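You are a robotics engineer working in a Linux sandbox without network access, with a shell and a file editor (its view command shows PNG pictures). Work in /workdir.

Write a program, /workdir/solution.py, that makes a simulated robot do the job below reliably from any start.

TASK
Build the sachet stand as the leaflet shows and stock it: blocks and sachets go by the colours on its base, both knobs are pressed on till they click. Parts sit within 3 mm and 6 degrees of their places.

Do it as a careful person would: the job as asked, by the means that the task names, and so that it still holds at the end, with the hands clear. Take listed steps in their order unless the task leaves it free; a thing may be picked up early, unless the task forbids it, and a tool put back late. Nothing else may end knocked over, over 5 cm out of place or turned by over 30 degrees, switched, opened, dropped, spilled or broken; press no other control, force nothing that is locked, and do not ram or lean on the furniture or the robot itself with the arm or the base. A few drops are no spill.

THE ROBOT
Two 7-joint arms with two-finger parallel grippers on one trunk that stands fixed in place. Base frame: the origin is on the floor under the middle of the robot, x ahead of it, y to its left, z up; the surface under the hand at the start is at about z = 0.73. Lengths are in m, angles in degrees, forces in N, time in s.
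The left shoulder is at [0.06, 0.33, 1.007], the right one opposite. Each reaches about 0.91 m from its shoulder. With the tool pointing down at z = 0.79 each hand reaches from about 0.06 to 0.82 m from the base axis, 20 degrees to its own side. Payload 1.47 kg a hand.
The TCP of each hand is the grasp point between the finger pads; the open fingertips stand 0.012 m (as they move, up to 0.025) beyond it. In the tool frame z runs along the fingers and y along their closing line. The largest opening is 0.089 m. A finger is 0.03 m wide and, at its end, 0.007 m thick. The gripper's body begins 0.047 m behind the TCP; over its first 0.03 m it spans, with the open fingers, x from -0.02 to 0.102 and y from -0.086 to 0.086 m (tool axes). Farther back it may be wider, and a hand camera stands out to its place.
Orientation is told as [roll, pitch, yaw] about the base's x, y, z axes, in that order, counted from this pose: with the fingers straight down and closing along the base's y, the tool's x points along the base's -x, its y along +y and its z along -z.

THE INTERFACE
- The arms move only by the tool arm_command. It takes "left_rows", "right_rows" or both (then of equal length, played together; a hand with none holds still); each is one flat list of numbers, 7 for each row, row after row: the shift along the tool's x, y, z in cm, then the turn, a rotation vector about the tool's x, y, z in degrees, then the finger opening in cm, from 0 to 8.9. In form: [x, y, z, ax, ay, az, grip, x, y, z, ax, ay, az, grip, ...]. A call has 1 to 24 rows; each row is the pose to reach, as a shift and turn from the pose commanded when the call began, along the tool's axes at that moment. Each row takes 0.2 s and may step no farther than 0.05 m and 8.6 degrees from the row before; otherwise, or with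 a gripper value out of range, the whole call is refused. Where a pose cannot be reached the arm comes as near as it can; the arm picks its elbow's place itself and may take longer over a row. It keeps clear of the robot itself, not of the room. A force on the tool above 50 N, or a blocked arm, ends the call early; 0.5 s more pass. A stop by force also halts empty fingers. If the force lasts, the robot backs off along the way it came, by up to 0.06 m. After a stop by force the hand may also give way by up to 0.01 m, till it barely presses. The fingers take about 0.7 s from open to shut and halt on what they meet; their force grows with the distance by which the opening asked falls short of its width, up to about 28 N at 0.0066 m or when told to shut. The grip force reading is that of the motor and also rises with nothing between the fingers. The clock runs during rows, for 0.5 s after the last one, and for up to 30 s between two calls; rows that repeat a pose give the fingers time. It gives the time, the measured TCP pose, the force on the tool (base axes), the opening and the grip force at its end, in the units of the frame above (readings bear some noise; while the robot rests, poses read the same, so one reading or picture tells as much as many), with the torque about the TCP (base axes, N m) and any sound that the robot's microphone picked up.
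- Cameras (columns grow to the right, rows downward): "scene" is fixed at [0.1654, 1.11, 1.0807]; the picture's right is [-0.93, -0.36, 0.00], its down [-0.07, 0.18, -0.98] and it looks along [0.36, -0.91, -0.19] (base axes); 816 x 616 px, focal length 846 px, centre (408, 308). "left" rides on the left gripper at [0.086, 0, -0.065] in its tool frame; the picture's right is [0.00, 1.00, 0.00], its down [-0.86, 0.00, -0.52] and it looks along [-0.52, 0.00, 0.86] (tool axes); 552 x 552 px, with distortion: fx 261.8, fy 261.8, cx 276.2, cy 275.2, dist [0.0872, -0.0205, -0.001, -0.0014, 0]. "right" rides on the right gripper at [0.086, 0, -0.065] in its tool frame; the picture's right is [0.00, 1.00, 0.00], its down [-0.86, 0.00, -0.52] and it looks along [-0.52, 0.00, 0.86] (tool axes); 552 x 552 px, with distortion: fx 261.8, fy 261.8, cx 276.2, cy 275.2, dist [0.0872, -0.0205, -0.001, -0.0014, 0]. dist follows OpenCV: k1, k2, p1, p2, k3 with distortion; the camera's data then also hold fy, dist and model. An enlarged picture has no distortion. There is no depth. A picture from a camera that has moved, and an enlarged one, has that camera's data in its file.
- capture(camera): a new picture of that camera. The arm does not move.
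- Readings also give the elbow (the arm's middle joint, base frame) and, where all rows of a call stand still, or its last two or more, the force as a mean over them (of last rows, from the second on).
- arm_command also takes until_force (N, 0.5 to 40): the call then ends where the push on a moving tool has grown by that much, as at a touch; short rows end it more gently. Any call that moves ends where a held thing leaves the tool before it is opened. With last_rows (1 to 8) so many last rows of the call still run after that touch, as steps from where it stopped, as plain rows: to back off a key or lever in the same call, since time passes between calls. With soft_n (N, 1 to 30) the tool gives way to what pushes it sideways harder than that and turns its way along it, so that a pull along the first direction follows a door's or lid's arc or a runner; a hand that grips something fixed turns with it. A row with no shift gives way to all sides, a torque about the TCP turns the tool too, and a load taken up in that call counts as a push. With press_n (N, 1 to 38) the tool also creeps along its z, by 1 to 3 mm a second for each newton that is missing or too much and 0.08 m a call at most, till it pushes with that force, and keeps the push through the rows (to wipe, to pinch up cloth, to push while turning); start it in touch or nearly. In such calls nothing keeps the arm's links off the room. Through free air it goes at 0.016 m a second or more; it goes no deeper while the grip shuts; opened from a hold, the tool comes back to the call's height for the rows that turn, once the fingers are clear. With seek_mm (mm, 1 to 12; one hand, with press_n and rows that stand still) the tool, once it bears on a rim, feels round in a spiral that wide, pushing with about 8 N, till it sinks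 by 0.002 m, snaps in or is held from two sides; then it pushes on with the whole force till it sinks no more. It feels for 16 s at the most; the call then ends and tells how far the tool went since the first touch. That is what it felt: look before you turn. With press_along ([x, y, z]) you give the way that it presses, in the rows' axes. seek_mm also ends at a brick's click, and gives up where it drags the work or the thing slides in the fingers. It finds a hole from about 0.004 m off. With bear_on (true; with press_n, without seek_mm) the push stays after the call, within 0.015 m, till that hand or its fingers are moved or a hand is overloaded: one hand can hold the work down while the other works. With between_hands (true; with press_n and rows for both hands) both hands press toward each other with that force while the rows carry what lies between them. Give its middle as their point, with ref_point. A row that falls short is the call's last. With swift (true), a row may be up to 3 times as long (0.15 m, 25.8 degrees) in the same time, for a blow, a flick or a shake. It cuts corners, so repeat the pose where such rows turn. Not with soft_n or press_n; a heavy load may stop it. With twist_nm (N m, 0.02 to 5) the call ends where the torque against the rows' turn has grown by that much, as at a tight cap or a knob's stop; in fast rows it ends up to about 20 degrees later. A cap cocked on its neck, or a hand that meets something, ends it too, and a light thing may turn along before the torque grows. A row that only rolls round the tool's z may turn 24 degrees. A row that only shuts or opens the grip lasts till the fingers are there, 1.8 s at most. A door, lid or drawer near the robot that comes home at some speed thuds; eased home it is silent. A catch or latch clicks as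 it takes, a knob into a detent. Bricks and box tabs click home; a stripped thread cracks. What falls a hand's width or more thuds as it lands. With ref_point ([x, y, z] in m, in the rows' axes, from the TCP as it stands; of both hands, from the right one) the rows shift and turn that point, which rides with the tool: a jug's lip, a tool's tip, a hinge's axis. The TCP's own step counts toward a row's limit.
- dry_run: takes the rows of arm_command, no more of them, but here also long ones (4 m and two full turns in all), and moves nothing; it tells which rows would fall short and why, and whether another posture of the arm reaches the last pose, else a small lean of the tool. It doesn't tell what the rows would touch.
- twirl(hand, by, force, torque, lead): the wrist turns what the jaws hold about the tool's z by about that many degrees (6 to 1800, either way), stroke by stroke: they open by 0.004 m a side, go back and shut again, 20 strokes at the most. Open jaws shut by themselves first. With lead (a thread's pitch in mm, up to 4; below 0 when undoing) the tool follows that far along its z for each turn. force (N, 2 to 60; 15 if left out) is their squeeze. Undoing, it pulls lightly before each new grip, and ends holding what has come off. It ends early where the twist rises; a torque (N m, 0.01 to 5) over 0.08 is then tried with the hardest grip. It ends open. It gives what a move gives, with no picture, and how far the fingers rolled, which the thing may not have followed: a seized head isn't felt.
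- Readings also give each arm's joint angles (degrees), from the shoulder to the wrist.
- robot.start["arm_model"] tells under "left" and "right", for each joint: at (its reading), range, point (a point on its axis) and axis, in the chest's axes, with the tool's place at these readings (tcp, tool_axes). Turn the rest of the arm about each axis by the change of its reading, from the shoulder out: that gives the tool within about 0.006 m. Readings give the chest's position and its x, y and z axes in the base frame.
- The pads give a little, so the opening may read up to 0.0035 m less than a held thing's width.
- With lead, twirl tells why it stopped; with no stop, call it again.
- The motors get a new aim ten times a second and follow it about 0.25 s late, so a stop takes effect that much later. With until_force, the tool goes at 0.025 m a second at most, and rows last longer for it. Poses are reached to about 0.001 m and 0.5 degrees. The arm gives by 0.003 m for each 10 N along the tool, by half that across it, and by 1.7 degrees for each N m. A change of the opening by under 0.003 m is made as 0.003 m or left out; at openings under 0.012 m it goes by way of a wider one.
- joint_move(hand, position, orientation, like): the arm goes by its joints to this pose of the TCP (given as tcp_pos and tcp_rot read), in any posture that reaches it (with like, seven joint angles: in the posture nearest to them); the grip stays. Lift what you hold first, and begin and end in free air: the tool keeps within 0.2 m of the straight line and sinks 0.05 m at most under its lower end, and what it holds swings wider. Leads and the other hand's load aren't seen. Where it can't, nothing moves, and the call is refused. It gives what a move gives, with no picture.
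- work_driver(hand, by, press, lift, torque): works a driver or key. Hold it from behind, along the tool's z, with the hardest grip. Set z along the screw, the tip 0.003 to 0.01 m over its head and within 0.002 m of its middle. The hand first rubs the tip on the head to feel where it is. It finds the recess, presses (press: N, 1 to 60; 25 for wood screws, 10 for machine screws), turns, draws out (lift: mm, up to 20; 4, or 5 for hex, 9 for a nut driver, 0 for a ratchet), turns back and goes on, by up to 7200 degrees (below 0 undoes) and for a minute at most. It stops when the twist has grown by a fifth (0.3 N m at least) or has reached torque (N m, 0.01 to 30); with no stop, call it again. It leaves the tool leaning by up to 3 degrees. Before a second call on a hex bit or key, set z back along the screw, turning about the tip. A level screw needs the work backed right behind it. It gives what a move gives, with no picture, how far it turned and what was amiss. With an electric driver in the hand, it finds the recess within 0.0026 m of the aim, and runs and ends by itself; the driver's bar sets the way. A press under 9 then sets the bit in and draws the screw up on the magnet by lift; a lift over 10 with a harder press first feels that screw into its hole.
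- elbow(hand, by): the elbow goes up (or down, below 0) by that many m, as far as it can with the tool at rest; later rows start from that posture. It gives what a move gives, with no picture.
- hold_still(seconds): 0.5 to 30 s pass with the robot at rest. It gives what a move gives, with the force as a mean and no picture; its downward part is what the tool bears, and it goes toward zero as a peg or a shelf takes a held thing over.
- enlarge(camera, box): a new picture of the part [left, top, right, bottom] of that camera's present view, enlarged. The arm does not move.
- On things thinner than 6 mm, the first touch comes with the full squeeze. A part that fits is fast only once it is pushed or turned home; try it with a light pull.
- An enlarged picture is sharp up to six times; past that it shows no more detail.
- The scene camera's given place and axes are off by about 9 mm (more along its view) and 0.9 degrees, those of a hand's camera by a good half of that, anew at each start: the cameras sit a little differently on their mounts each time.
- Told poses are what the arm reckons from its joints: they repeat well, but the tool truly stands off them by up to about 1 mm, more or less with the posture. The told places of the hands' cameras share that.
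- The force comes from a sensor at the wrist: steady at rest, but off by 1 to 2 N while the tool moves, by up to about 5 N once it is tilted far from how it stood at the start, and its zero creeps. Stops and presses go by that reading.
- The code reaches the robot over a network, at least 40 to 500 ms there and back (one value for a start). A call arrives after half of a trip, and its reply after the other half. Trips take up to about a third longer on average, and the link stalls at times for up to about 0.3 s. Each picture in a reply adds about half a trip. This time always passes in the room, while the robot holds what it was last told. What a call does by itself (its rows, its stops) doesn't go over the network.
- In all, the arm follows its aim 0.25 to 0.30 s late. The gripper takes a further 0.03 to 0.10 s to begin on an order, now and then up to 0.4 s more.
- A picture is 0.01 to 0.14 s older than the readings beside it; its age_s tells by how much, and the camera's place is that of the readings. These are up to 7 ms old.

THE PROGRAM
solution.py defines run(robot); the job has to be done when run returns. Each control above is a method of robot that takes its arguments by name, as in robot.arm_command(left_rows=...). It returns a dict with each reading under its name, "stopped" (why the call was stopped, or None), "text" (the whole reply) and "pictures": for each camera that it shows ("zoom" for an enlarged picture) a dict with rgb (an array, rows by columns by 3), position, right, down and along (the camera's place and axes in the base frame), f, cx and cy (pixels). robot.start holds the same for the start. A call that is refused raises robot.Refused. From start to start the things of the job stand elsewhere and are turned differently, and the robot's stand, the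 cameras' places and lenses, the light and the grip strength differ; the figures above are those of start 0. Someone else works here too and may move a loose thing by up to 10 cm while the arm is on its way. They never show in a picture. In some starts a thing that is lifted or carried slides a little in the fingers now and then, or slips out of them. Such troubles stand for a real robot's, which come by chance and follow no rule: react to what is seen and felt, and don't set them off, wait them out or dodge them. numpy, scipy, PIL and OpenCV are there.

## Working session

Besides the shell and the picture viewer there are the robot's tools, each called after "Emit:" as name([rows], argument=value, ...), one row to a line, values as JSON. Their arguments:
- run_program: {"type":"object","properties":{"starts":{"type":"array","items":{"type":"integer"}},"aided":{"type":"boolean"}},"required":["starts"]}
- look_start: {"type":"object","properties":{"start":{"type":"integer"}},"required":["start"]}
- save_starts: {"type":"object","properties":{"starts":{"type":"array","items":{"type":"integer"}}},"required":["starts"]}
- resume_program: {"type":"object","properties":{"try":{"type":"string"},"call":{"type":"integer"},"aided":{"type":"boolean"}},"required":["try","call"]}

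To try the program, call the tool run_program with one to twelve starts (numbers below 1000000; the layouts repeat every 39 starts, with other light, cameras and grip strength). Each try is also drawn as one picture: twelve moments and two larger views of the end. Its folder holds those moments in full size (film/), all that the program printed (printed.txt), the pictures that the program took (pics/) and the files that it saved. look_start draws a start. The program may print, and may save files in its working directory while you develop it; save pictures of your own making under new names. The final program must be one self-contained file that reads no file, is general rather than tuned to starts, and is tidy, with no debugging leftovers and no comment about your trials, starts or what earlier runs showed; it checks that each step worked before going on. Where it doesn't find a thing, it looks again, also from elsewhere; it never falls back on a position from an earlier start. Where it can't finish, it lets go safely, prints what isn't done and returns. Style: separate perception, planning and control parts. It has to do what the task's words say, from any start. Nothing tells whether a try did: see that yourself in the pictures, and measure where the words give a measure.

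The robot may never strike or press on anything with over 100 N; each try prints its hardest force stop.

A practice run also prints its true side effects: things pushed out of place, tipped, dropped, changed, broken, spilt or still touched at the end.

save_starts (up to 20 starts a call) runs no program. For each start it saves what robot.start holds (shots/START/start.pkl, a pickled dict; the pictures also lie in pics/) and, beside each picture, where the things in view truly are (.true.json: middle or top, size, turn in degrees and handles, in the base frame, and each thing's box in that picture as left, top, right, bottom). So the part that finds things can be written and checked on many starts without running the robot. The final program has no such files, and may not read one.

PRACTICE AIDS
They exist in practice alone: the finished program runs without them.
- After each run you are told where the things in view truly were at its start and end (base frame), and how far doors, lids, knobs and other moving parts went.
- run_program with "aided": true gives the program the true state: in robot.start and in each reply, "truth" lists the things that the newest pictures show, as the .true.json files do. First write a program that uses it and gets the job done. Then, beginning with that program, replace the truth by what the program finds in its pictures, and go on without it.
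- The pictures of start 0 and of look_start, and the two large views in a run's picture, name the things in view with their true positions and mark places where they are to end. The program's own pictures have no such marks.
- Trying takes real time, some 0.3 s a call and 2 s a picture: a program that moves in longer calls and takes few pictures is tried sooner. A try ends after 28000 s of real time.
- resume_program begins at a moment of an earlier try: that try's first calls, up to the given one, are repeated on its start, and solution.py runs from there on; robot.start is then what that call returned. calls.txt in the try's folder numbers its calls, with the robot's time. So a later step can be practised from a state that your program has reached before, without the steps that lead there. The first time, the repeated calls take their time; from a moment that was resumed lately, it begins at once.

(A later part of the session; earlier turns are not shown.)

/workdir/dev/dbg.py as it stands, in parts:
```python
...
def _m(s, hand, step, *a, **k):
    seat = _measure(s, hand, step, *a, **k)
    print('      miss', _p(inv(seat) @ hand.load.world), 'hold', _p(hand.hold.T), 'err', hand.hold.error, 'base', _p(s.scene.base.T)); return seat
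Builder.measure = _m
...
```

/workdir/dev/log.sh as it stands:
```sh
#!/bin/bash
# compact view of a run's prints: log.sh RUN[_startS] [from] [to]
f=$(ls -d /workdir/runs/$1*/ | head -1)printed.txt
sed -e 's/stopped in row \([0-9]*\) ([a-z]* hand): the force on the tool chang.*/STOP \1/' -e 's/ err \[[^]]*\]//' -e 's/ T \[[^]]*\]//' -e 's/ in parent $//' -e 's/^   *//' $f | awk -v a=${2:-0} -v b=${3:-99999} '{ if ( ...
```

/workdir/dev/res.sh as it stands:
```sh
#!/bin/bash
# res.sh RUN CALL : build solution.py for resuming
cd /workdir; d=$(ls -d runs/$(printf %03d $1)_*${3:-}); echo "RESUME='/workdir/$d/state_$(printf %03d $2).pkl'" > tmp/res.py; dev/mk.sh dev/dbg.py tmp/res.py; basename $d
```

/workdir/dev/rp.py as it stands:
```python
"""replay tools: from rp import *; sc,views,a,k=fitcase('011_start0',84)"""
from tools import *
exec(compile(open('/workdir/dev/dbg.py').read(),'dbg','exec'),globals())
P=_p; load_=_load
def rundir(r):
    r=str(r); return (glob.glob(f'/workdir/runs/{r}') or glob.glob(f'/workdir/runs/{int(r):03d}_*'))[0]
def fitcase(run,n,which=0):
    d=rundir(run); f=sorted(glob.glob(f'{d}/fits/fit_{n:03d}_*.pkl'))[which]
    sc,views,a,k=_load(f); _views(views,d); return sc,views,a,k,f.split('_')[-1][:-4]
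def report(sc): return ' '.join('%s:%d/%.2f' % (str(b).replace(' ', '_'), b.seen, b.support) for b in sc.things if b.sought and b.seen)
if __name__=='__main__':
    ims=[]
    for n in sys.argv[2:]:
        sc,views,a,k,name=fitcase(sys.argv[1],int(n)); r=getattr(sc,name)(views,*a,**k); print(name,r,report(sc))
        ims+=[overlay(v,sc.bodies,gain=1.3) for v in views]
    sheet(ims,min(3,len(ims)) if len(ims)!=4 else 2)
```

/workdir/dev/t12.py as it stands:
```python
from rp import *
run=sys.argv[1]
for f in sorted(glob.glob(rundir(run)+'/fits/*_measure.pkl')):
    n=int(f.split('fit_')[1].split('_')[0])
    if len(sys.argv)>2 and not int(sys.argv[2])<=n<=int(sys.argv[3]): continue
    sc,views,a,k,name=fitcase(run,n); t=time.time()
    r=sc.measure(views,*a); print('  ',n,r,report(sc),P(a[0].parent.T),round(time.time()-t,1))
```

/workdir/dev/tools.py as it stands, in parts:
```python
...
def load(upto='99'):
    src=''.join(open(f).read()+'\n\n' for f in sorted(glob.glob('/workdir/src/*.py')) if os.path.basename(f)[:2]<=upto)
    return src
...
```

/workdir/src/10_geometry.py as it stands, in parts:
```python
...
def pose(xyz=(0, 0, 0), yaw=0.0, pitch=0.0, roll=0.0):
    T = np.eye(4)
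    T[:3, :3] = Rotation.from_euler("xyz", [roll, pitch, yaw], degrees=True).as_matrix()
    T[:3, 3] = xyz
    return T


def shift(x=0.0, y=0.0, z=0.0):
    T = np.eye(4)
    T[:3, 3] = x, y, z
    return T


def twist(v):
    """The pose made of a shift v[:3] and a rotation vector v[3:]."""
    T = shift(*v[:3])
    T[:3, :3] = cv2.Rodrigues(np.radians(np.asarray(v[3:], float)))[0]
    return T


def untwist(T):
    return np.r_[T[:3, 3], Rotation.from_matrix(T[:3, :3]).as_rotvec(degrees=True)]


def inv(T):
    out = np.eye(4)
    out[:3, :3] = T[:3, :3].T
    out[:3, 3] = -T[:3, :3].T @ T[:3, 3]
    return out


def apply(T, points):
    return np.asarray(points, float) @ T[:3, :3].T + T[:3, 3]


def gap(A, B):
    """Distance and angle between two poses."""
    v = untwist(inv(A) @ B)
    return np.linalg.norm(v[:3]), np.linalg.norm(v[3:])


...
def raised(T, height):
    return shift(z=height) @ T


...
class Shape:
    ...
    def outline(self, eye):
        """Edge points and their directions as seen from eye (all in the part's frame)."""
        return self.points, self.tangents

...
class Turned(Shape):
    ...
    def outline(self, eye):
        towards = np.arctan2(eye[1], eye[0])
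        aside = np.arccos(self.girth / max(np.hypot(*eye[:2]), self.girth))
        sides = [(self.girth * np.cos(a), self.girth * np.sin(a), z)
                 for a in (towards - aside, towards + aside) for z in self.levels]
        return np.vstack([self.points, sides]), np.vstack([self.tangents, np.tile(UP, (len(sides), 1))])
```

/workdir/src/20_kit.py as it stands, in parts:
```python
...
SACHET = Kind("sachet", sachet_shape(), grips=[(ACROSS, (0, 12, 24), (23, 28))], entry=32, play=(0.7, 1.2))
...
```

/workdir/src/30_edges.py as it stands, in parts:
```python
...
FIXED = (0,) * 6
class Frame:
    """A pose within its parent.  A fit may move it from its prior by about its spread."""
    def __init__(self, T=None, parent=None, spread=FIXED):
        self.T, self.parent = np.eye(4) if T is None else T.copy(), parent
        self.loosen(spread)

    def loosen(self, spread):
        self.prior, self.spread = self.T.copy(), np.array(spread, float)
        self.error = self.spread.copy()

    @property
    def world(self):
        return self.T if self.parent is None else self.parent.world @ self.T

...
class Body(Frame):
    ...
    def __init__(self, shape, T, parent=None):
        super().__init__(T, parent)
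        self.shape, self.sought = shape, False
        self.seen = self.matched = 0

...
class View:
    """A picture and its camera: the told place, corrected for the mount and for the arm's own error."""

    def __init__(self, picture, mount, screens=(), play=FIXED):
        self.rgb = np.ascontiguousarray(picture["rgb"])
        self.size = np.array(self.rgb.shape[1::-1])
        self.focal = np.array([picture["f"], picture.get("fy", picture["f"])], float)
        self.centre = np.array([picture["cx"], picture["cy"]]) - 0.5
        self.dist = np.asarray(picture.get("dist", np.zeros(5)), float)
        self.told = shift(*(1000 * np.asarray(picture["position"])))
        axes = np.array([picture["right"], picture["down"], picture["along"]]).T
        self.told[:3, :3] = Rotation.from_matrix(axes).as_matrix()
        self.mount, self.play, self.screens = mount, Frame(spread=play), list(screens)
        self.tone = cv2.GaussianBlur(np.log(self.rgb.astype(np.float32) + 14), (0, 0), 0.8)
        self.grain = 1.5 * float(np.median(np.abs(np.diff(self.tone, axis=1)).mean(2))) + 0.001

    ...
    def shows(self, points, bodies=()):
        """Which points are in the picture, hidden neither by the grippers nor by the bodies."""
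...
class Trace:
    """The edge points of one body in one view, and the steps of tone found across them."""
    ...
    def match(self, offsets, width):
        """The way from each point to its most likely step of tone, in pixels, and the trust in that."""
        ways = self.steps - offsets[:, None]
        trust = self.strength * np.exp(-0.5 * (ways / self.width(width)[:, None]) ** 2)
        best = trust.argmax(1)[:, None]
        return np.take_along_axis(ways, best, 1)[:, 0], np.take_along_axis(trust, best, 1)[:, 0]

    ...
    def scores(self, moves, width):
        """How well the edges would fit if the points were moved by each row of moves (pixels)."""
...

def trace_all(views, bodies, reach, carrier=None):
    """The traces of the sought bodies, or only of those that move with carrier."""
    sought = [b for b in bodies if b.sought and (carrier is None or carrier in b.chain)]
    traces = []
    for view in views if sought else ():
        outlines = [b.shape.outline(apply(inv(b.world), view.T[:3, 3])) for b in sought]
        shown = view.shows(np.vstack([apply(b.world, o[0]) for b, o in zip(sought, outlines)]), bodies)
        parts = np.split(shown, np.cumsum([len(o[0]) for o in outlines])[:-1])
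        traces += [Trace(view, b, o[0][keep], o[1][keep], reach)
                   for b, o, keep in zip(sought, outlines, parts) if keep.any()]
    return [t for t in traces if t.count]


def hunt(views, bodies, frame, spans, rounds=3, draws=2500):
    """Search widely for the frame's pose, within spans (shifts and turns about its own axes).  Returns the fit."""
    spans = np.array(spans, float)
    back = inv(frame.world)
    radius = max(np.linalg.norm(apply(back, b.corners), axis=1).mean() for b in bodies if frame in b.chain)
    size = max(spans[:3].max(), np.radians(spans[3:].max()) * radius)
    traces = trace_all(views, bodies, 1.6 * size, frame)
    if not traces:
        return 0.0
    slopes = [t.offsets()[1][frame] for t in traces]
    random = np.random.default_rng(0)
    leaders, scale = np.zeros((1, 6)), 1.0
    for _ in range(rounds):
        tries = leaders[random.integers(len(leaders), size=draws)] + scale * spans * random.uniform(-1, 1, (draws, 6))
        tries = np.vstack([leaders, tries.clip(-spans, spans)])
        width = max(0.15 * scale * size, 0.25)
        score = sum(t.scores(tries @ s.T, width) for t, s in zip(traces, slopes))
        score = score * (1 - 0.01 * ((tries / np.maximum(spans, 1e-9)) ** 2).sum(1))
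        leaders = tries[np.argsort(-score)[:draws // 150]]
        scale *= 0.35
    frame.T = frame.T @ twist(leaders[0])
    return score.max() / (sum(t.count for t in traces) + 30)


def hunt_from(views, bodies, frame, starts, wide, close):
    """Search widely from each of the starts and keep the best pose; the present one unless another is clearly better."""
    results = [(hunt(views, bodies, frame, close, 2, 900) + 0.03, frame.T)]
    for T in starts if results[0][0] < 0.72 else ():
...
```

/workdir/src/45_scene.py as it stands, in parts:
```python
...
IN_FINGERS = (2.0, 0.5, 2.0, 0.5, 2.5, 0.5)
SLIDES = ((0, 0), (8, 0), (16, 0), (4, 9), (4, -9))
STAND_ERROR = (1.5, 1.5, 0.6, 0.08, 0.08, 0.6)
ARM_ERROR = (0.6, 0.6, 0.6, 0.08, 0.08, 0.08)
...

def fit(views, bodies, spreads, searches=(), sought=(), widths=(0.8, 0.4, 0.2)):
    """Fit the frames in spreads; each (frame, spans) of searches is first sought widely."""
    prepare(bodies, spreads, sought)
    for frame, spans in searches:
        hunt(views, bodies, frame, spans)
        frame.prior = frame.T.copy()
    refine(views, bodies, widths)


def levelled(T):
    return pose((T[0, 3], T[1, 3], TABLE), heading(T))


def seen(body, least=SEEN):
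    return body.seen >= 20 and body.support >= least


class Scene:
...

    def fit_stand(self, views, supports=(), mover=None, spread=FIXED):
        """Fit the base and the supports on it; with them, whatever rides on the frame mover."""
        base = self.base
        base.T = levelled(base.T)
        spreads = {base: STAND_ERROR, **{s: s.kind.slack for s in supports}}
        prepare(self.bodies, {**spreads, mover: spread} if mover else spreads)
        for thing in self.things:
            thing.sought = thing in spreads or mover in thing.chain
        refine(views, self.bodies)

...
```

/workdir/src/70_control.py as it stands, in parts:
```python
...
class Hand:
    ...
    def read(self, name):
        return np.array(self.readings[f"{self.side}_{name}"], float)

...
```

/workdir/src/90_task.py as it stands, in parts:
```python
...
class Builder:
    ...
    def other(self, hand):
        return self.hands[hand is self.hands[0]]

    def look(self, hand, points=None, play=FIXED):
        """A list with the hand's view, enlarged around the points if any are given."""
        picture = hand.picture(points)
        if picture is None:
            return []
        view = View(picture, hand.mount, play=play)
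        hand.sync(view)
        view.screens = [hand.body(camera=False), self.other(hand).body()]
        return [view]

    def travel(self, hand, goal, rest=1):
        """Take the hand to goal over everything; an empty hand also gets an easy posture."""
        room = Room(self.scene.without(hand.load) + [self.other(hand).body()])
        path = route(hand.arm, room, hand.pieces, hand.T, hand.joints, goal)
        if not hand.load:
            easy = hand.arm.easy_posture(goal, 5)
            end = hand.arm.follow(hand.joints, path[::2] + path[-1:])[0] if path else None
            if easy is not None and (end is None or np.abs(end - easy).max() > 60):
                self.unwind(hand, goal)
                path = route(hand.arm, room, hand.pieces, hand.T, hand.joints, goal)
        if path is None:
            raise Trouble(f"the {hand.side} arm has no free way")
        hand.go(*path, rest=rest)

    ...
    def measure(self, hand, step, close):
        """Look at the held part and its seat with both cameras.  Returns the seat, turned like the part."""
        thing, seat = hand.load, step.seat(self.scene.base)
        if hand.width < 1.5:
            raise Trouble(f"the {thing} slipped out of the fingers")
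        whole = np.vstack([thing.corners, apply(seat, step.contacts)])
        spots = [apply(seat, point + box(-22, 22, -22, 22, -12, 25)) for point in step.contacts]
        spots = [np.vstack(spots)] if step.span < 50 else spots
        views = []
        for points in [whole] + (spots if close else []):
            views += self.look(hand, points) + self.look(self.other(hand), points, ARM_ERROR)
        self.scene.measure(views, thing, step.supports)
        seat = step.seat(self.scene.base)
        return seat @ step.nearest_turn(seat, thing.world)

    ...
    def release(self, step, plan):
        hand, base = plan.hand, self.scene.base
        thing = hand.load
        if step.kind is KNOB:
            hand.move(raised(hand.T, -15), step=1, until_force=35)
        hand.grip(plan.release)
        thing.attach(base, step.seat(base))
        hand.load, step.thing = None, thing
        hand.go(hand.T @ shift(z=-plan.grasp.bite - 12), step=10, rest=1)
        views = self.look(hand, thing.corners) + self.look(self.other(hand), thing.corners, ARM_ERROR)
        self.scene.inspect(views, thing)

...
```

```bash
cd /workdir && python3 - <<'E'
p='src/30_edges.py'; s=open(p).read()
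a=s.index('def trace_all(')
s=s[:a]+'''def trace_all(views, bodies, reach, carrier=None):
    """The traces of the sought bodies, or only those that move with the frame carrier."""
    traces = []
    for view in views:
        sought = [b for b in bodies if b.sought and carrier in (None, view.play, *b.chain)]
        if not sought:
            continue
        outlines = [b.shape.outline(apply(inv(b.world), view.T[:3, 3])) for b in sought]
        shown = view.shows(np.vstack([apply(b.world, o[0]) for b, o in zip(sought, outlines)]), bodies)
        parts = np.split(shown, np.cumsum([len(o[0]) for o in outlines])[:-1])
        traces += [Trace(view, b, o[0][keep], o[1][keep], reach)
                   for b, o, keep in zip(sought, outlines, parts) if keep.any()]
    return [t for t in traces if t.count]


def hunt(views, bodies, frame, spans, rounds=3, draws=2500):
    """Search widely for the frame's pose, within spans (shifts and turns about its own axes)."""
    spans, back = np.array(spans, float), inv(frame.world)
    radius = max((np.linalg.norm(apply(back, b.corners), axis=1).mean() for b in bodies if frame in b.chain), default=0)
    size = max(spans[:3].max(), np.radians(spans[3:].max()) * radius)
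    traces = trace_all(views, bodies, 1.6 * size, frame)
    if not traces:
        return
    slopes = [t.offsets()[1][frame] for t in traces]
    random = np.random.default_rng(0)
    leaders, scale = np.zeros((1, 6)), 1.0
    for _ in range(rounds):
        tries = leaders[random.integers(len(leaders), size=draws)] + scale * spans * random.uniform(-1, 1, (draws, 6))
        tries = np.vstack([leaders, tries.clip(-spans, spans)])
        width = max(0.12 * scale * size, 0.25)
        score = sum(t.scores(tries @ s.T, width) for t, s in zip(traces, slopes))
        score = score * (1 - 0.01 * ((tries / np.maximum(spans, 1e-9)) ** 2).sum(1))
        leaders = tries[np.argsort(-score)[:draws // 150]]
        scale *= 0.35
    frame.T = frame.T @ twist(leaders[0])


def hunt_from(views, bodies, frame, starts, spans):
    """Search from each of the starts and keep the best pose: the present one, unless another is clearly better."""
    results = []
    for k, T in enumerate([frame.T, *starts]):
        frame.T = T.copy()
        if k:
            hunt(views, bodies, frame, spans, 2)
        if not any(max(gap(frame.T, other)) < 0.7 for _, other in results):
            frame.prior = frame.T.copy()
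            results.append((refine(views, bodies, (0.6, 0.3), frame) * (1.0 if k else 1.04), frame.T))
    print([(round(float(r[0]),2),*r[1][[0,2],3].round(1).tolist()) for r in results])
    frame.T = max(results, key=lambda r: r[0])[1]
    frame.prior = frame.T.copy()


def refine(views, bodies, widths=(0.8, 0.4, 0.2), only=None):
    """Adjust the loose frames together, or only one, till the edges lie on the steps of tone.  Returns how well."""
    frames = [*(f for b in bodies if b.sought for f in b.chain), *(v.mount for v in views), *(v.play for v in views)]
    frames = [f for f in dict.fromkeys(frames) if f.spread.any() and only in (None, f)]
    columns = {f: 6 * k + np.arange(6) for k, f in enumerate(frames)}
    stiffness = np.concatenate([1 / np.maximum(f.spread, 1e-4) ** 2 for f in frames] + [np.zeros(0)])
    for width in widths:
        traces = trace_all(views, bodies, 3 * width, only)
        for _ in range(3 if frames else 0):
            H = np.diag(stiffness)
            g = -stiffness * np.concatenate([untwist(inv(f.prior) @ f.T) for f in frames])
            for trace in traces:
                offsets, slopes = trace.offsets()
                ways, trust = trace.match(offsets, width)
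                loose = [f for f in slopes if f in columns]
                if loose:
                    J, index = np.hstack([slopes[f] for f in loose]), np.concatenate([columns[f] for f in loose])
                    weighted = J.T * (trust / (2 * trace.width(width)) ** 2)
                    H[np.ix_(index, index)] += weighted @ J
                    g[index] += weighted @ ways
            step = np.linalg.solve(H, g)
            for frame in frames:
                frame.T = frame.T @ twist(step[columns[frame]])
    for body in bodies:
        body.seen = body.matched = 0
    total = 0.0
    for trace in traces:
        trust = trace.match(trace.offsets()[0], 0.3)[1]
        trace.body.seen += trace.count
        trace.body.matched += int((trust > 0.2).sum())
        total += trust.sum()
    return total / (sum(t.count for t in traces) + 30)


def prepare(bodies, spreads):
    """Set up a fit: the frames in spreads are loose, and what rides on them shows its edges."""
    for frame in dict.fromkeys([*spreads, *(f for b in bodies for f in b.chain)]):
        frame.loosen(spreads.get(frame, FIXED))
    for body in bodies:
        body.sought = any(f in spreads for f in body.chain)
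'''
s=s.replace('''        self.error = self.spread.copy()
''','')
s=s.replace("def __init__(self, picture, mount, screens=(), play=FIXED):","def __init__(self, picture, mount, play=None):")
s=s.replace("self.mount, self.play, self.screens = mount, Frame(spread=play), list(screens)","self.mount, self.play, self.screens = mount, play or Frame(), []")
open(p,'w').write(s)
p='src/45_scene.py'; s=open(p).read()
s=s.replace("searches=(), sought=(), widths","searches=(), widths").replace("prepare(bodies, spreads, sought)","prepare(bodies, spreads)")
a=s.index('    def fit_stand(')
s=s[:a]+'''    def fit_stand(self, views, supports, mover, spread, starts, spans):
        """Fit the base and the supports on it, and then whatever rides on the frame mover as well."""
        base, bodies = self.base, self.bodies
        base.T = levelled(base.T)
        spreads = {base: STAND_ERROR, **{s: s.kind.slack for s in supports}}
        prepare(bodies, {**spreads, mover: spread})
        for thing in self.things:
            thing.sought = thing in spreads
        hunt([v for v in views if not v.play.spread.any()], bodies, base, (2.5, 2.5, 1, 0, 0, 0.8), 2)
        for play in {v.play for v in views if v.play.spread.any()}:
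            hunt(views, bodies, play, (3, 3, 2, 0, 0, 0), 2)
        refine(views, bodies, (0.6, 0.3))
        for thing in self.things:
            thing.sought |= mover in thing.chain
        hunt_from(views, bodies, mover, starts, spans)
        refine(views, bodies, (0.4, 0.2))

    def measure(self, views, load, supports):
        """Fit the held part, which may have slid in the fingers, and what it is to sit on.  Tells whether it shows."""
        hold = load.parent
        down = -hold.world[2, :3] * [1, 0, 1]
        starts = [hold.T @ shift(*(slid * down)) @ pose(pitch=turn) for slid, turn in SLIDES]
        self.fit_stand(views, supports, hold, IN_FINGERS, starts, (5, 0, 5, 0, 5, 0))
        return seen(load)

    def inspect(self, views, thing):
        """Fit a part that has been let go on the stand.  Tells whether it shows."""
        starts = [thing.T, raised(thing.T, thing.kind.entry)]
        self.fit_stand(views, (), thing, (1, 1, 2, 2, 1, 1), starts, (2, 2, 4, 4, 2, 0))
        return seen(thing)
'''
s=s.replace("SLIDES = ((0, 0), (8, 0), (16, 0), (4, 9), (4, -9))","SLIDES = ((0, 0), (-3, 0), (4, 0), (9, 0), (16, 0), (4, 9), (4, -9))")
open(p,'w').write(s)
p='src/90_task.py'; s=open(p).read()
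s=s.replace("def look(self, hand, points=None, play=FIXED):","def look(self, hand, points=None, play=None):").replace("View(picture, hand.mount, play=play)","View(picture, hand.mount, play)")
s=s.replace('''    def travel(self, hand''','''    def look_twice(self, hand, *regions):
        """Views of each region from this hand and from the other, whose place is less sure."""
        play = Frame(spread=ARM_ERROR)
        return [v for points in regions for v in self.look(hand, points) + self.look(self.other(hand), points, play)]

    def travel(self, hand''')
s=s.replace('''        views = []
        for points in [whole] + (spots if close else []):
            views += self.look(hand, points) + self.look(self.other(hand), points, ARM_ERROR)
        self.scene.measure(views, thing, step.supports)''','''        self.scene.measure(self.look_twice(hand, whole, *(spots if close else ())), thing, step.supports)''')
s=s.replace('''        views = self.look(hand, thing.corners) + self.look(self.other(hand), thing.corners, ARM_ERROR)
        self.scene.inspect(views, thing)''','''        self.scene.inspect(self.look_twice(hand, thing.corners), thing)''')
open(p,'w').write(s)
p='dev/dbg.py'; s=open(p).read()
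s=s.replace("'err', hand.hold.error, ","")
open(p,'w').write(s)
E
python3 dev/t12.py 12 0 250 | paste - -
```

```text
[(0.17, -0.6, 0.3), (0.32, 0.3, 4.8), (0.27, 6.1, 1.8), (0.65, -3.0, 7.4), (0.65, -3.0, 7.4), (0.31, -6.8, 10.2), (0.33, 0.7, 4.7), (0.62, -3.2, 7.5)]	   84 True base:324/0.89 green_block:645/0.95 (-3.0 -0.6 7.4 | -1.0 0.6 -0.0) 0.7
[(0.2, -2.4, 6.6), (0.66, -5.3, 12.3), (0.26, 0.6, 9.6), (0.66, -5.3, 12.3), (0.66, -5.3, 12.3), (0.34, -11.3, 17.1), (0.66, -5.3, 12.3), (0.28, -5.0, 8.7)]	   89 True base:688/0.88 green_block:1260/0.95 (-5.3 -0.4 12.3 | -0.1 4.0 0.0) 1.2
[(0.71, -5.3, 12.4), (0.36, -9.0, 15.1), (0.25, -13.5, 26.3), (0.32, -5.2, 15.3), (0.37, -8.4, 14.6)]	   95 True base:819/0.90 green_block:1284/0.96 (-5.3 -0.5 12.3 | -0.1 4.0 0.0) 1.0
[(0.55, -5.9, 12.7), (0.69, -5.3, 12.4), (0.69, -5.3, 12.4), (0.68, -5.3, 12.4), (0.31, -12.0, 17.7), (0.26, -15.6, 23.5), (0.28, -5.2, 15.3)]	   101 True base:820/0.90 green_block:1280/0.96 (-5.3 -0.4 12.3 | -0.1 4.0 0.0) 1.1
[(0.71, -5.4, 12.3), (0.35, -9.3, 15.4), (0.25, -13.7, 26.4), (0.34, -9.6, 18.4), (0.38, -7.8, 14.1)]	   107 True base:815/0.90 green_block:1288/0.98 (-5.3 -0.5 12.3 | -0.0 4.0 0.1) 1.0
[(0.66, 1.1, 0.5), (0.57, 1.1, 6.1), (0.53, 1.2, 11.4), (0.41, -3.3, 6.7), (0.43, 1.7, 6.7)]	   122 True base:153/0.90 blue_sachet:447/0.96 blue_block:573/0.95 (1.0 -0.5 0.5 | -0.2 -0.4 0.3) 0.4
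[(0.61, 0.8, 2.6), (0.66, 0.8, 0.5), (0.61, 0.9, 6.0), (0.62, 0.9, 10.1), (0.59, 1.0, 15.4), (0.42, -0.4, 7.5), (0.45, 1.6, 7.0)]	   127 True base:392/0.83 blue_sachet:837/0.98 blue_block:978/0.92 (0.7 -0.5 0.5 | -0.2 -0.4 0.2) 0.8
[(0.67, -0.8, 1.7), (0.65, -0.8, 1.7), (0.65, -0.8, 1.7), (0.65, -0.8, 1.7), (0.62, -0.6, 6.9), (0.45, -0.6, 20.2), (0.43, -4.9, 5.3), (0.48, 0.3, 3.3)]	   143 True base:132/0.94 blue_sachet:381/0.98 blue_block:345/0.99 (-0.8 -0.1 1.7 | 0.8 0.2 0.2) 0.4
[(0.64, -1.1, 1.5), (0.57, -1.1, 6.5), (0.54, -1.0, 12.6), (0.4, -2.6, 3.0), (0.53, -1.0, 1.4)]	   148 True base:378/0.86 blue_sachet:658/0.99 blue_block:716/0.95 (-1.0 -0.1 1.6 | 0.8 0.2 0.3) 0.7
[(0.59, -0.1, -1.5), (0.64, -0.1, 1.9), (0.64, -0.1, 1.9), (0.49, 0.1, 6.2), (0.43, 0.2, 20.9), (0.37, -3.7, 4.8), (0.44, -2.1, 4.1)]	   163 True base:79/0.82 red_sachet:455/0.92 red_block:533/0.93 (-0.0 -0.1 1.8 | 0.7 0.0 0.0) 0.4
[(0.62, -0.5, -1.3), (0.66, -0.4, 2.1), (0.57, -0.3, 12.9), (0.47, -2.9, 1.2), (0.49, 0.6, 3.2)]	   168 True base:315/0.79 red_sachet:852/0.93 red_block:902/0.95 (-0.4 -0.1 2.0 | 0.7 -0.0 0.2) 0.8
[(0.62, -0.5, -1.4), (0.67, -0.4, 2.1), (0.65, -0.2, 7.4), (0.62, -0.1, 9.5), (0.44, -3.7, 4.1), (0.48, 0.6, 3.2)]	   174 True base:317/0.79 red_sachet:852/0.93 red_block:902/0.96 (-0.4 -0.1 2.0 | 0.7 0.0 0.2) 0.8
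[(0.57, -0.4, -0.5), (0.64, -0.3, 2.6), (0.63, -0.3, 2.6), (0.64, -0.3, 2.6), (0.64, -0.3, 2.6), (0.42, -0.2, 18.4), (0.41, -3.0, 1.5), (0.36, 1.5, 1.9)]	   189 True base:92/0.75 red_sachet:383/0.94 red_block:328/1.00 (-0.3 0.1 2.5 | 1.5 -0.1 0.2) 0.4
[(0.57, -0.9, 7.7), (0.65, -0.8, 2.7), (0.65, -0.8, 2.7), (0.54, -0.8, 11.4), (0.55, -0.5, 22.7), (0.39, -1.8, 9.5), (0.44, 2.6, 9.1)]	   194 True base:297/0.73 red_sachet:676/0.97 red_block:738/0.97 (-0.6 0.2 2.8 | 1.5 -0.2 0.1) 0.8
[(0.62, -0.2, 1.5), (0.6, -0.2, 1.5), (0.6, -0.2, 1.5), (0.49, -2.3, 14.6), (0.52, -2.7, 17.1), (0.39, -4.3, -0.7), (0.34, -0.4, 8.2)]	   209 True base:161/0.92 green_sachet:412/0.93 green_block:493/0.98 (-0.2 -0.5 1.5 | -0.6 0.1 -0.1) 0.4
[(0.65, -0.5, 1.4), (0.62, -0.5, 1.4), (0.54, -1.3, 6.8), (0.56, -2.2, 13.1), (0.4, -4.1, 3.5), (0.37, 0.7, 2.9)]	   214 True base:607/0.92 green_sachet:778/0.90 green_block:883/0.97 (-0.4 -0.5 1.5 | -0.5 -0.0 0.0) 0.8
[(0.5, 1.3, 0.5), (0.48, -0.7, 14.2), (0.47, -1.4, 21.3), (0.31, -3.3, 3.3), (0.44, 1.0, 3.7)]	   229 True base:146/0.95 green_sachet:379/0.80 green_block:387/0.99 (1.4 0.0 0.5 | -0.4 -1.6 0.0) 0.4
[(0.54, 0.1, 2.1), (0.53, 0.1, 2.2), (0.5, -0.4, 7.3), (0.47, -0.8, 10.0), (0.47, -1.5, 16.7), (0.35, -1.6, 6.0), (0.38, 1.4, 4.2)]	   234 True base:516/0.87 green_sachet:630/0.86 green_block:780/0.97 (0.2 -0.7 2.0 | 0.7 -2.4 0.6) 0.8
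[(0.54, 0.4, -0.8), (0.54, 0.0, 1.8), (0.54, 0.0, 1.8), (0.51, -0.5, 7.2), (0.49, -2.2, 21.2), (0.36, -1.5, 6.7), (0.42, 1.5, 3.5)]	   240 True base:522/0.90 green_sachet:625/0.88 green_block:768/0.97 (0.3 -1.2 -1.1 | -0.4 -1.5 0.3) 0.8
[(0.49, -0.8, 7.5), (0.46, -0.9, 9.3), (0.47, -0.7, 7.6), (0.46, -1.2, 12.5), (0.44, -2.1, 21.5), (0.44, -2.1, 21.5), (0.32, -3.0, 16.0), (0.38, -0.1, 14.2)]	   246 True base:507/0.90 green_sachet:610/0.76 green_block:780/0.95 (-0.8 -1.2 7.4 | 0.1 -2.6 0.9) 0.8
```

```bash
cd /workdir && python3 - <<'E'
p='src/45_scene.py'; s=open(p).read()
s=s.replace('''        self.fit_stand(views, supports, hold, IN_FINGERS, starts, (5, 0, 5, 0, 5, 0))''','''        wobble = (0, 0, 0, 2.5 * (load.kind is SACHET), 0, 0)
        self.fit_stand(views, supports, hold, np.add(IN_FINGERS, wobble), starts, np.add((5, 0, 5, 0, 5, 0), wobble))''')
open(p,'w').write(s)
E
python3 dev/t12.py 12 120 250 | paste - - | cut -c1-260; sed -i '/print(\[(round(float/d' src/30_edges.py; dev/res.sh 12 219
```

```text
[(0.66, 1.1, 0.5), (0.63, 1.1, 0.5), (0.57, 1.1, 6.0), (0.53, 1.2, 11.3), (0.37, -1.9, 9.3), (0.43, 1.7, 6.6)]	   122 True base:153/0.90 blue_sachet:447/0.96 blue_block:572/0.95 (1.0 -0.5 0.5 | -0.2 -0.4 0.3) 0.5
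[(0.61, 0.8, 2.6), (0.66, 0.8, 0.5), (0.61, 0.9, 6.0), (0.61, 0.9, 6.2), (0.59, 1.0, 15.4), (0.42, -0.2, 7.2), (0.45, 1.6, 7.2)]	   127 True base:392/0.83 blue_sachet:837/0.98 blue_block:978/0.92 (0.7 -0.5 0.5 | -0.2 -0.4 0.2) 0.9
[(0.67, -0.8, 1.7), (0.6, -0.7, 5.2), (0.51, -0.5, 21.6), (0.46, -4.4, 4.4), (0.49, 2.8, 3.5)]	   143 True base:132/0.94 blue_sachet:381/0.98 blue_block:345/0.99 (-0.8 -0.1 1.7 | 0.8 0.2 0.2) 0.4
[(0.65, -1.1, 1.5), (0.57, -1.1, 6.5), (0.57, -0.8, 17.8), (0.39, -2.2, 4.2), (0.58, -1.2, 1.4)]	   148 True base:378/0.86 blue_sachet:659/0.99 blue_block:716/0.95 (-0.9 -0.1 1.6 | 0.8 0.2 0.3) 0.7
[(0.59, -0.1, -1.5), (0.64, -0.1, 1.9), (0.57, 0.1, 5.4), (0.49, 0.2, 13.9), (0.43, -3.1, 4.8), (0.43, 1.0, 4.3)]	   163 True base:79/0.82 red_sachet:455/0.92 red_block:533/0.93 (-0.0 -0.1 1.8 | 0.7 0.0 0.1) 0.5
[(0.62, -0.5, -1.3), (0.66, -0.4, 2.1), (0.65, -0.3, 5.7), (0.57, -0.2, 18.5), (0.44, -1.2, 1.0), (0.49, 0.6, 3.2)]	   168 True base:315/0.79 red_sachet:852/0.93 red_block:902/0.94 (-0.4 -0.1 2.0 | 0.7 -0.0 0.2) 0.9
[(0.62, -0.5, -1.4), (0.67, -0.4, 2.1), (0.65, -0.2, 7.4), (0.62, -0.1, 9.8), (0.45, -1.3, 1.0), (0.48, 0.3, 3.4)]	   174 True base:317/0.79 red_sachet:852/0.93 red_block:902/0.96 (-0.4 -0.1 2.0 | 0.7 0.0 0.2) 0.9
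[(0.61, -0.4, -0.6), (0.65, -0.3, 2.6), (0.57, -0.4, -2.7), (0.61, -0.2, 5.1), (0.53, -0.2, 17.4), (0.49, -1.1, 1.4), (0.49, 0.6, 1.5)]	   189 True base:92/0.75 red_sachet:382/0.95 red_block:328/1.00 (-0.3 0.1 2.5 | 1.5 -0.1 0.3) 0.4
[(0.57, -0.9, 7.7), (0.59, -0.9, 2.6), (0.57, -0.7, 14.6), (0.55, -0.5, 22.7), (0.38, -1.8, 6.6), (0.43, 0.3, 8.8)]	   194 True base:297/0.73 red_sachet:676/0.98 red_block:740/0.97 (-0.6 0.2 2.8 | 1.5 -0.2 0.1) 0.7
[(0.62, -0.2, 1.6), (0.58, -0.1, 1.6), (0.49, -2.3, 14.7), (0.52, -2.7, 17.2), (0.38, -6.3, -0.7), (0.49, -0.9, 6.0)]	   209 True base:161/0.92 green_sachet:413/0.93 green_block:493/0.98 (-0.2 -0.5 1.5 | -0.7 0.1 -0.1) 0.4
[(0.65, -0.5, 1.5), (0.58, -1.9, 10.9), (0.57, -2.6, 14.7), (0.43, -4.2, 3.8), (0.34, 3.6, 4.4)]	   214 True base:607/0.92 green_sachet:778/0.91 green_block:883/0.97 (-0.4 -0.5 1.5 | -0.5 -0.0 0.0) 0.8
[(0.5, 1.1, 0.6), (0.51, 1.2, 1.3), (0.48, 1.0, 4.4), (0.49, -1.5, 21.2), (0.34, -4.2, -0.9), (0.46, 0.5, 4.4)]	   229 True base:146/0.95 green_sachet:384/0.80 green_block:384/0.98 (1.1 -0.0 1.3 | -1.2 -0.9 0.0) 0.4
[(0.55, 0.1, 2.1), (0.62, -0.0, 1.4), (0.61, 0.0, 1.4), (0.56, -1.0, 12.9), (0.59, -2.2, 21.8), (0.5, -1.2, 11.0), (0.39, 1.5, 3.6)]	   234 True base:514/0.87 green_sachet:645/0.93 green_block:770/0.97 (0.0 -0.9 1.3 | -1.6 -0.6 -0.0) 0.8
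[(0.55, 0.4, -0.8), (0.62, -0.1, 1.2), (0.51, 1.2, -5.9), (0.62, -0.0, 1.3), (0.58, -1.2, 12.5), (0.59, -2.2, 21.6), (0.58, -0.5, 6.5), (0.43, 0.7, 3.1)]	   240 True base:522/0.90 green_sachet:639/0.92 green_block:770/0.97 (-0.1 -1.3 1.1 | -2.6 0.0 -0.1) 0.8
[(0.48, -0.8, 7.5), (0.51, -0.0, 4.2), (0.52, -0.5, 7.1), (0.5, -1.1, 12.4), (0.49, -1.6, 16.8), (0.49, -2.4, 21.4), (0.32, -3.1, 11.3), (0.49, -0.6, 7.9)]	   246 True base:507/0.90 green_sachet:668/0.83 green_block:747/0.97 (-0.7 -1.3 6.9 | -3.3 -0.2 0.1) 0.9
012_start0
```

Emit:
resume_program(try="012_start0", call=219)

```text
start 0: the program ran to its end; ended at 607 s after 239 calls; force stops 0; side effects: st knob1 is still touched; picture: runs/013_start0/film.png
truly, at the start (base frame, m): stand base middle [0.587, 0.039, 0.738], turned -83.0 degrees; end board middle [0.527, 0.272, 0.816], turned 0.0 degrees; side rail middle [0.595, 0.348, 0.755], turned 0.0 degrees; end board middle [0.663, 0.272, 0.816], turned 0.0 degrees; side rail middle [0.595, 0.31, 0.755], turned 0.0 degrees; top bar middle [0.459, 0.063, 0.736], turned -82.0 degrees; drinks sign middle [0.595, 0.234, 0.758], turned 0.0 degrees; sachet block middle [0.716, -0.056, 0.748], turned 6.0 degrees; lime sachet middle [0.58, -0.235, 0.775], turned -90.0 degrees; lime sachet middle [0.682, -0.235, 0.775], turned -90.0 degrees; sachet block middle [0.455, -0.145, 0.748], turned -12.0 degrees; cherry sachet middle [0.509, -0.235, 0.775], turned -90.0 degrees; cherry sachet middle [0.611, -0.235, 0.775], turned -90.0 degrees; sachet block middle [0.644, -0.151, 0.748], turned -3.0 degrees; plum sachet middle [0.543, -0.235, 0.775], turned -90.0 degrees; plum sachet middle [0.645, -0.235, 0.775], turned -90.0 degrees
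truly, at the end (base frame, m): stand base middle [0.587, 0.039, 0.738], turned -83.0 degrees; end board middle [0.601, -0.065, 0.817], turned 8.0 degrees; side rail middle [0.628, 0.044, 0.766], turned -82.0 degrees; end board middle [0.574, 0.143, 0.817], turned 7.0 degrees; side rail middle [0.546, 0.033, 0.766], turned -82.0 degrees; top bar middle [0.588, 0.039, 0.877], turned -82.0 degrees; drinks sign middle [0.595, 0.234, 0.758], turned 0.0 degrees; sachet block middle [0.579, 0.105, 0.759], turned 8.0 degrees; lime sachet middle [0.58, 0.093, 0.786], turned -172.0 degrees; lime sachet middle [0.577, 0.117, 0.786], turned -173.0 degrees; sachet block middle [0.587, 0.039, 0.759], turned 8.0 degrees; cherry sachet middle [0.589, 0.027, 0.786], turned -172.0 degrees; cherry sachet middle [0.585, 0.051, 0.786], turned -172.0 degrees; sachet block middle [0.596, -0.027, 0.759], turned 7.0 degrees; plum sachet middle [0.598, -0.041, 0.786], turned -173.0 degrees; plum sachet middle [0.594, -0.013, 0.786], turned -173.0 degrees
re 0.4s base:11/1.00 end_board:131/0.93 knob:136/0.98 True
      miss (-1.1 1.5 19.7 | 2.4 3.1 -0.1) hold (4.8 0.2 2.1 | 1.2 -16.6 0.4) base (588.8 40.0 730.0 | 0.0 0.0 97.5)
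   #427 580s l [572.  142.9 928. ] F [-0.9, 0.0, 0.4] T [-0.02, -0.06, -0.04] w 0.0252 stopped in row 8 (left hand): the force on the tool changed  
   fit_432_measure 0.3s base:14/1.00 end_board:133/0.98 knob:136/0.98 True
      miss (0.5 0.0 19.8 | 0.0 -0.3 0.0) hold (4.9 0.3 2.1 | 1.4 -16.6 0.4) base (588.9 39.9 729.9 | -0.0 0.0 97.6)
   #433 586s l [571.1 142.2 927.1] F [-0.9, 0.3, 0.3] T [-0.05, -0.06, -0.07] w 0.0252 stopped in row 10 (left hand): the force on the tool changed 
   fit_438_measure 0.4s base:12/1.00 end_board:131/0.98 knob:144/0.94 True
      miss (-0.3 -0.2 19.3 | 1.0 1.6 -0.0) hold (5.4 0.2 2.3 | 1.4 -18.3 0.4) base (589.0 40.0 729.9 | -0.0 0.0 97.6)
   #439 590s l [571.1 143.2 927.6] F [-0.5, 0.5, 0.5] T [-0.09, 0.01, -0.07] w 0.0252 stopped in row 10 (left hand): the force on the tool changed 
   fit_444_measure 0.4s base:22/1.00 end_board:136/0.96 knob:147/0.97 True
      miss (1.3 0.9 19.0 | 0.3 0.8 -0.0) hold (5.6 0.2 2.4 | 1.3 -18.9 0.4) base (589.2 39.8 730.1 | 0.0 0.0 97.7)
   #445 596s l [570.6 140.7 926.9] F [-0.9, 0.1, 0.7] T [-0.03, 0.0, -0.04] w 0.0252 stopped in row 10 (left hand): the force on the tool changed 
   fit_450_measure 0.4s base:20/1.00 end_board:141/0.97 knob:149/0.98 True
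      miss (-1.3 2.8 19.2 | 0.2 0.2 -0.0) hold (5.7 0.2 2.5 | 1.3 -19.3 0.4) base (590.1 39.9 730.3 | 0.0 0.0 97.5)
   #451 600s l [573.9 142.7 928.7] F [-0.9, 0.2, 1.2] T [-0.04, -0.03, -0.05] w 0.0252 stopped in row 9 (left hand): the force on the tool changed  
   fit_456_measure 0.4s base:24/0.96 end_board:142/0.97 knob:147/0.97 True
      miss (2.3 -0.4 19.6 | -0.0 -0.2 -0.0) hold (5.6 0.2 2.4 | 1.2 -19.3 0.3) base (589.3 40.1 730.0 | -0.0 0.0 97.5)
   #457 605s l [570.2 140.6 926.8] F [-1.1, 0.3, 0.5] T [-0.06, -0.02, -0.06] w 0.0252 stopped in row 10 (left hand): the force on the tool changed 
Traceback (most recent call last):
  File "solution.py", line 1705, in run
    b.build()
    ~~~~~~~^^
  File "solution.py", line 1595, in build
    self.fit_part(step)
    ~~~~~~~~~~~~~^^^^^^
  File "solution.py", line 1589, in fit_part
    self.insert(step, plan)
    ~~~~~~~~~~~^^^^^^^^^^^^
  File "solution.py", line 1573, in insert
    raise Trouble(f"the {thing} does not go in")
<run_path>.Trouble: the knob does not go in
END calls 458 sim 606.8 real 214 waiting 187
```

```bash
cd /workdir && dev/log.sh 013 219 428 | grep -v '^at (' | sed -e 's/ base (.*//' -e 's/ [0-9.]*s / /'
```

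```text
== #219 green sachet right tilt 5 bite 23 at 4 open 24/13 drop 0 cost 1.6 (0.2s)
fit_221_locate rack_of_sachets:359/0.97 green_sachet:98/0.52 True
fit_223_locate rack_of_sachets:367/0.89 green_sachet:176/0.52 True
#224 r [ 576.5 -239.5  819.2] F [-0.3, 0.0, 0.2] w 0.024  
#226 r [ 576.8 -240.7  855.4] F [-0.2, 0.0, -0.2] w 0.0064  
fit_229_measure base:131/0.94 green_sachet:379/0.87 green_block:370/0.99 True
miss (-1.5 0.5 57.0 | 1.3 -0.0 -0.3) hold (-0.3 -0.9 1.2 | -1.5 -0.1 -0.1)
#230 r [576.3  90.3 865.5] F [-0.3, 0.1, 0.0] w 0.0064  
fit_234_measure base:507/0.88 green_sachet:674/0.87 green_block:769/0.98 True
miss (-0.4 0.1 36.1 | 0.0 0.1 -0.2) hold (-0.3 -0.9 1.1 | -1.7 0.1 -0.2)
#235 r [576.1  90.4 830. ] F [-0.3, -0.1, 0.6] w 0.0064 STOP 22
fit_239_inspect base:248/0.88 green_sachet:283/1.00 True
fitted: green sachet
== #239 end board left tilt 10 bite 40 at -2 open 24/18 drop 0 cost 1.0 (0.2s)
fit_242_locate rack_of_boards:105/0.28 sign:68/0.94 end_board:195/0.94 end_board:12/0.83 side_rail:142/0.96 side_rail:141/0.96 True
fit_244_locate rack_of_boards:102/0.28 sign:64/0.91 end_board:154/0.93 end_board:4/0.75 side_rail:137/0.96 side_rail:137/0.93 True
#245 l [524.2 271.9 882.9] F [-0.1, -0.1, 0.5] w 0.0236  
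#247 l [524.2 271.5 903.5] F [-0.2, 0.1, -0.3] w 0.006  
fit_250_measure base:274/0.85 end_board:400/0.91 True
miss (-2.0 -0.6 35.7 | -0.1 0.0 -0.1) hold (-0.1 0.0 -0.1 | 0.0 -0.2 -0.2)
#251 l [597.2 -65.7 897. ] F [-0.1, 0.0, -0.2] w 0.006  
fit_255_measure base:593/0.82 end_board:744/0.92 True
miss (0.1 -0.1 13.8 | -0.1 0.0 -0.0) hold (-0.1 -0.1 -0.0 | -0.0 -0.1 -0.2)
#256 l [597.6 -66.  884. ] F [-0.1, 0.2, 1.0] w 0.006 STOP 15
fit_260_inspect base:301/0.88 end_board:444/0.91 True
fitted: end board
== #260 end board left tilt 0 bite 52 at 0 open 24/18 drop 0 cost 0.7 (0.0s)
fit_262_locate rack_of_boards:211/0.37 sign:147/0.93 end_board:157/0.96 side_rail:201/0.96 side_rail:206/0.95 True
fit_264_locate rack_of_boards:194/0.68 sign:103/0.88 end_board:186/0.96 side_rail:140/0.94 side_rail:189/0.88 True
#265 l [663.1 272.  870.8] F [-0.3, 0.1, 0.5] w 0.024  
#267 l [663.1 271.5 890.7] F [-0.4, -0.2, -0.4] w 0.006  
fit_270_measure base:119/0.95 end_board:322/0.87 True
miss (-1.5 0.9 34.8 | 0.2 0.2 0.2) hold (-0.1 -0.1 -0.4 | -0.0 -0.2 -0.0)
#271 l [573.1 142.  885. ] F [-0.4, 0.1, -0.1] w 0.006  
fit_275_measure base:302/0.92 end_board:611/0.92 True
miss (-0.7 -0.6 14.0 | -0.0 0.3 0.3) hold (0.1 -0.0 -0.5 | -0.2 -0.3 -0.3)
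#276 l [572.9 142.3 879.8] F [-1.0, 0.1, 0.3] w 0.006 STOP 9
fit_281_measure base:391/0.88 end_board:603/0.92 True
miss (1.0 1.0 14.1 | 0.2 -0.2 -0.3) hold (-0.1 -0.1 -0.4 | -0.1 -0.2 -0.2)
#282 l [573.5 142.4 871.6] F [-0.7, 0.1, 0.7] w 0.006 STOP 15
fit_286_inspect base:198/0.83 end_board:376/0.95 True
fitted: end board
== #286 side rail left tilt 0 bite 9 at -32 open 24/13 drop 3 cost 4.4 (3.3s)
fit_288_locate rack_of_boards:94/0.64 sign:153/0.94 side_rail:188/1.00 side_rail:125/1.00 True
fit_290_locate rack_of_boards:40/0.57 sign:153/0.97 side_rail:181/0.99 side_rail:103/0.98 True
#291 l [561.6 310.1 791.6] F [-0.4, 0.3, 0.4] w 0.024  
#293 l [561.1 310.5 811.8] F [-0.8, 0.3, -0.3] w 0.006  
fit_296_measure base:297/0.84 end_board:156/0.87 end_board:147/0.94 side_rail:441/0.95 True
miss (1.1 0.5 74.1 | 0.1 0.4 0.3) hold (0.3 -0.1 -0.2 | 0.1 -0.3 -0.1)
#297 l [541.1  66.8 856.2] F [-0.5, 0.1, 0.1] w 0.006  
fit_302_measure base:582/0.80 end_board:362/0.88 end_board:233/0.94 side_rail:818/0.98 True
miss (-0.4 0.0 54.1 | -0.0 0.4 -0.1) hold (0.3 -0.0 -0.0 | -0.0 -0.4 -0.1)
#303 l [541.1  67.1 805.9] F [-0.2, 0.1, 0.0] w 0.006  
fit_307_inspect base:281/0.65 side_rail:328/0.97 True
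fitted: side rail
== #307 side rail left tilt 0 bite 9 at -32 open 24/13 drop 3 cost 4.3 (0.9s)
fit_311_locate rack_of_boards:107/0.91 sign:150/0.97 side_rail:188/1.00 True
fit_313_locate rack_of_boards:96/1.00 sign:41/1.00 side_rail:183/0.99 True
#314 l [561.  347.7 790.5] F [-0.5, 0.3, 0.3] w 0.024  
#316 l [560.8 347.7 811. ] F [-0.5, 0.2, -0.2] w 0.006  
fit_319_measure base:116/0.91 end_board:237/0.90 end_board:24/0.92 side_rail:286/0.97 True
miss (1.7 0.8 75.9 | 1.2 0.4 0.3) hold (1.0 0.3 -1.1 | 1.3 -0.3 -0.1)
#320 l [624.4  78.1 855.9] F [-0.6, 0.0, 0.0] w 0.006  
fit_325_measure base:219/0.72 end_board:500/0.92 end_board:154/0.84 side_rail:449/0.99 True
miss (-0.4 -0.2 54.1 | 0.1 0.3 -0.2) hold (0.8 0.3 -0.8 | 1.1 -0.3 -0.1)
#326 l [624.1  78.  805.9] F [-0.9, -0.2, -0.2] w 0.006  
fit_330_inspect base:217/0.75 side_rail:198/0.91 True
fitted: side rail
== #330 top bar left tilt 0 bite 8 at 0 open 48/42 drop 0 cost 1.3 (0.1s)
fit_332_locate top_bar:401/0.81 True
fit_334_locate top_bar:383/0.91 True
#335 l [458.8  62.5 759.5] F [-0.7, 0.2, 0.1] w 0.048  
#337 l [457.9  61.8 779. ] F [-0.7, 0.2, -0.5] w 0.03  
fit_340_measure base:75/0.99 end_board:201/0.76 end_board:150/0.86 top_bar:478/0.95 True
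miss (-1.3 -0.9 51.9 | -0.5 -0.5 -0.0) hold (0.2 -0.0 0.6 | 0.2 -0.5 0.0)
#341 l [587.2  39.2 930.5] F [-0.8, -0.2, -0.1] w 0.03  
fit_347_measure base:154/0.97 end_board:425/0.65 end_board:198/0.86 top_bar:1166/0.95 True
miss (-0.4 1.9 32.1 | -0.2 -0.4 0.1) hold (2.2 0.0 0.4 | 0.4 -0.6 -0.0)
#348 l [589.2  39.9 927.1] F [-0.8, 0.0, 0.8] w 0.03 STOP 9
fit_355_measure base:277/0.88 end_board:443/0.86 end_board:215/0.89 top_bar:1151/0.97 True
miss (1.5 -2.8 28.3 | -0.2 0.0 0.3) hold (0.2 0.0 0.6 | 0.5 -0.4 0.0)
#356 l [586.9  37.9 900.3] F [-1.4, 0.2, 3.5] w 0.03  
fit_360_inspect base:117/0.75 top_bar:624/0.98 True
fitted: top bar
== #360 knob left tilt 10 bite 14 at 3 open 44/38 drop 0 cost 3.3 (1.8s)
fit_362_locate knob:96/0.85 True
fit_364_locate knob:96/0.89 True
#365 l [700.7 123.9 762. ] F [-0.8, 0.0, 0.3] w 0.0452  
#367 l [700.8 123.8 781.5] F [-0.7, 0.0, 0.0] w 0.0256  
fit_370_measure end_board:72/0.62 knob:99/0.79 True
miss (-1.1 2.1 39.0 | 0.5 0.8 -0.0) hold (0.1 -0.2 0.6 | -0.1 -0.9 0.0)
#371 l [604.1 -69.7 934.1] F [-0.7, 0.0, 0.0] w 0.0256  
fit_375_measure base:65/0.92 end_board:227/0.88 knob:172/0.85 True
miss (2.9 -1.1 19.9 | -0.8 -1.4 -0.0) hold (1.1 -0.2 -0.5 | -0.2 0.5 -0.0)
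#376 l [602.7 -68.1 916.2] F [-1.0, 0.4, 0.8] w 0.0256 STOP 17
fit_381_measure base:55/0.96 end_board:228/0.88 knob:174/0.84 True
miss (0.2 0.1 19.1 | 0.1 0.3 -0.0) hold (1.1 -0.2 -0.6 | -0.4 0.5 -0.0)
#382 l [601.8 -68.7 916.2] F [-0.7, 0.0, 0.8] w 0.0256 STOP 17
fit_387_measure base:54/0.96 end_board:228/0.88 knob:174/0.82 True
miss (0.2 0.5 19.0 | 0.1 0.4 -0.0) hold (1.1 -0.2 -0.4 | -0.5 0.4 -0.1)
#388 l [603.  -68.7 916.5] F [-1.1, -0.1, 0.8] w 0.0256 STOP 17
fit_393_measure base:62/0.94 end_board:230/0.87 knob:176/0.87 True
miss (-0.3 0.5 18.6 | 0.2 -0.0 0.0) hold (0.8 -0.3 -0.3 | -0.5 0.2 -0.1)
#394 l [601.8 -68.8 916.4] F [-0.5, -0.3, 0.8] w 0.0256 STOP 17
#395 l [603.2 -71.8 915.4] F [-2.5, -0.3, 15.6] w 0.0256  
fit_399_inspect knob:125/0.88 True
fitted: knob
== #399 knob left tilt 15 bite 14 at 2 open 44/38 drop 0 cost 3.6 (0.5s)
fit_401_locate knob:95/0.84 True
fit_403_locate knob:96/0.83 True
#404 l [719.7  32.6 762.5] F [-0.2, 0.2, 0.2] w 0.0436  
#406 l [719.6  32.6 782.6] F [-0.9, 0.2, -0.3] w 0.0256  
fit_409_measure end_board:50/0.88 knob:68/0.88 True
miss (-2.2 2.1 39.6 | 0.4 0.1 -0.0) hold (-0.5 -0.1 0.1 | 0.1 -0.4 0.0)
#410 l [576.8 143.2 933.8] F [-0.8, 0.2, 0.4] w 0.0256  
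fit_414_measure base:8/1.00 end_board:117/0.97 knob:137/0.92 True
miss (-0.1 -0.2 18.6 | 0.0 0.2 -0.0) hold (-0.5 -0.2 0.2 | 0.2 -0.4 0.1)
#415 l [576.1 143.1 920.6] F [-1.1, 0.0, 1.2] w 0.0256 STOP 12
fit_420_measure base:8/1.00 end_board:121/0.98 knob:138/0.94 True
miss (-1.3 1.1 19.5 | 6.6 10.3 -0.6) hold (3.6 0.1 1.5 | 0.8 -12.4 0.3)
#421 l [572.9 142.5 926.7] F [-0.9, 0.0, 0.5] w 0.0252 STOP 12
fit_426_measure base:11/1.00 end_board:131/0.93 knob:136/0.98 True
miss (-1.1 1.5 19.7 | 2.4 3.1 -0.1) hold (4.8 0.2 2.1 | 1.2 -16.6 0.4)
#427 l [572.  142.9 928. ] F [-0.9, 0.0, 0.4] w 0.0252 STOP 8
```

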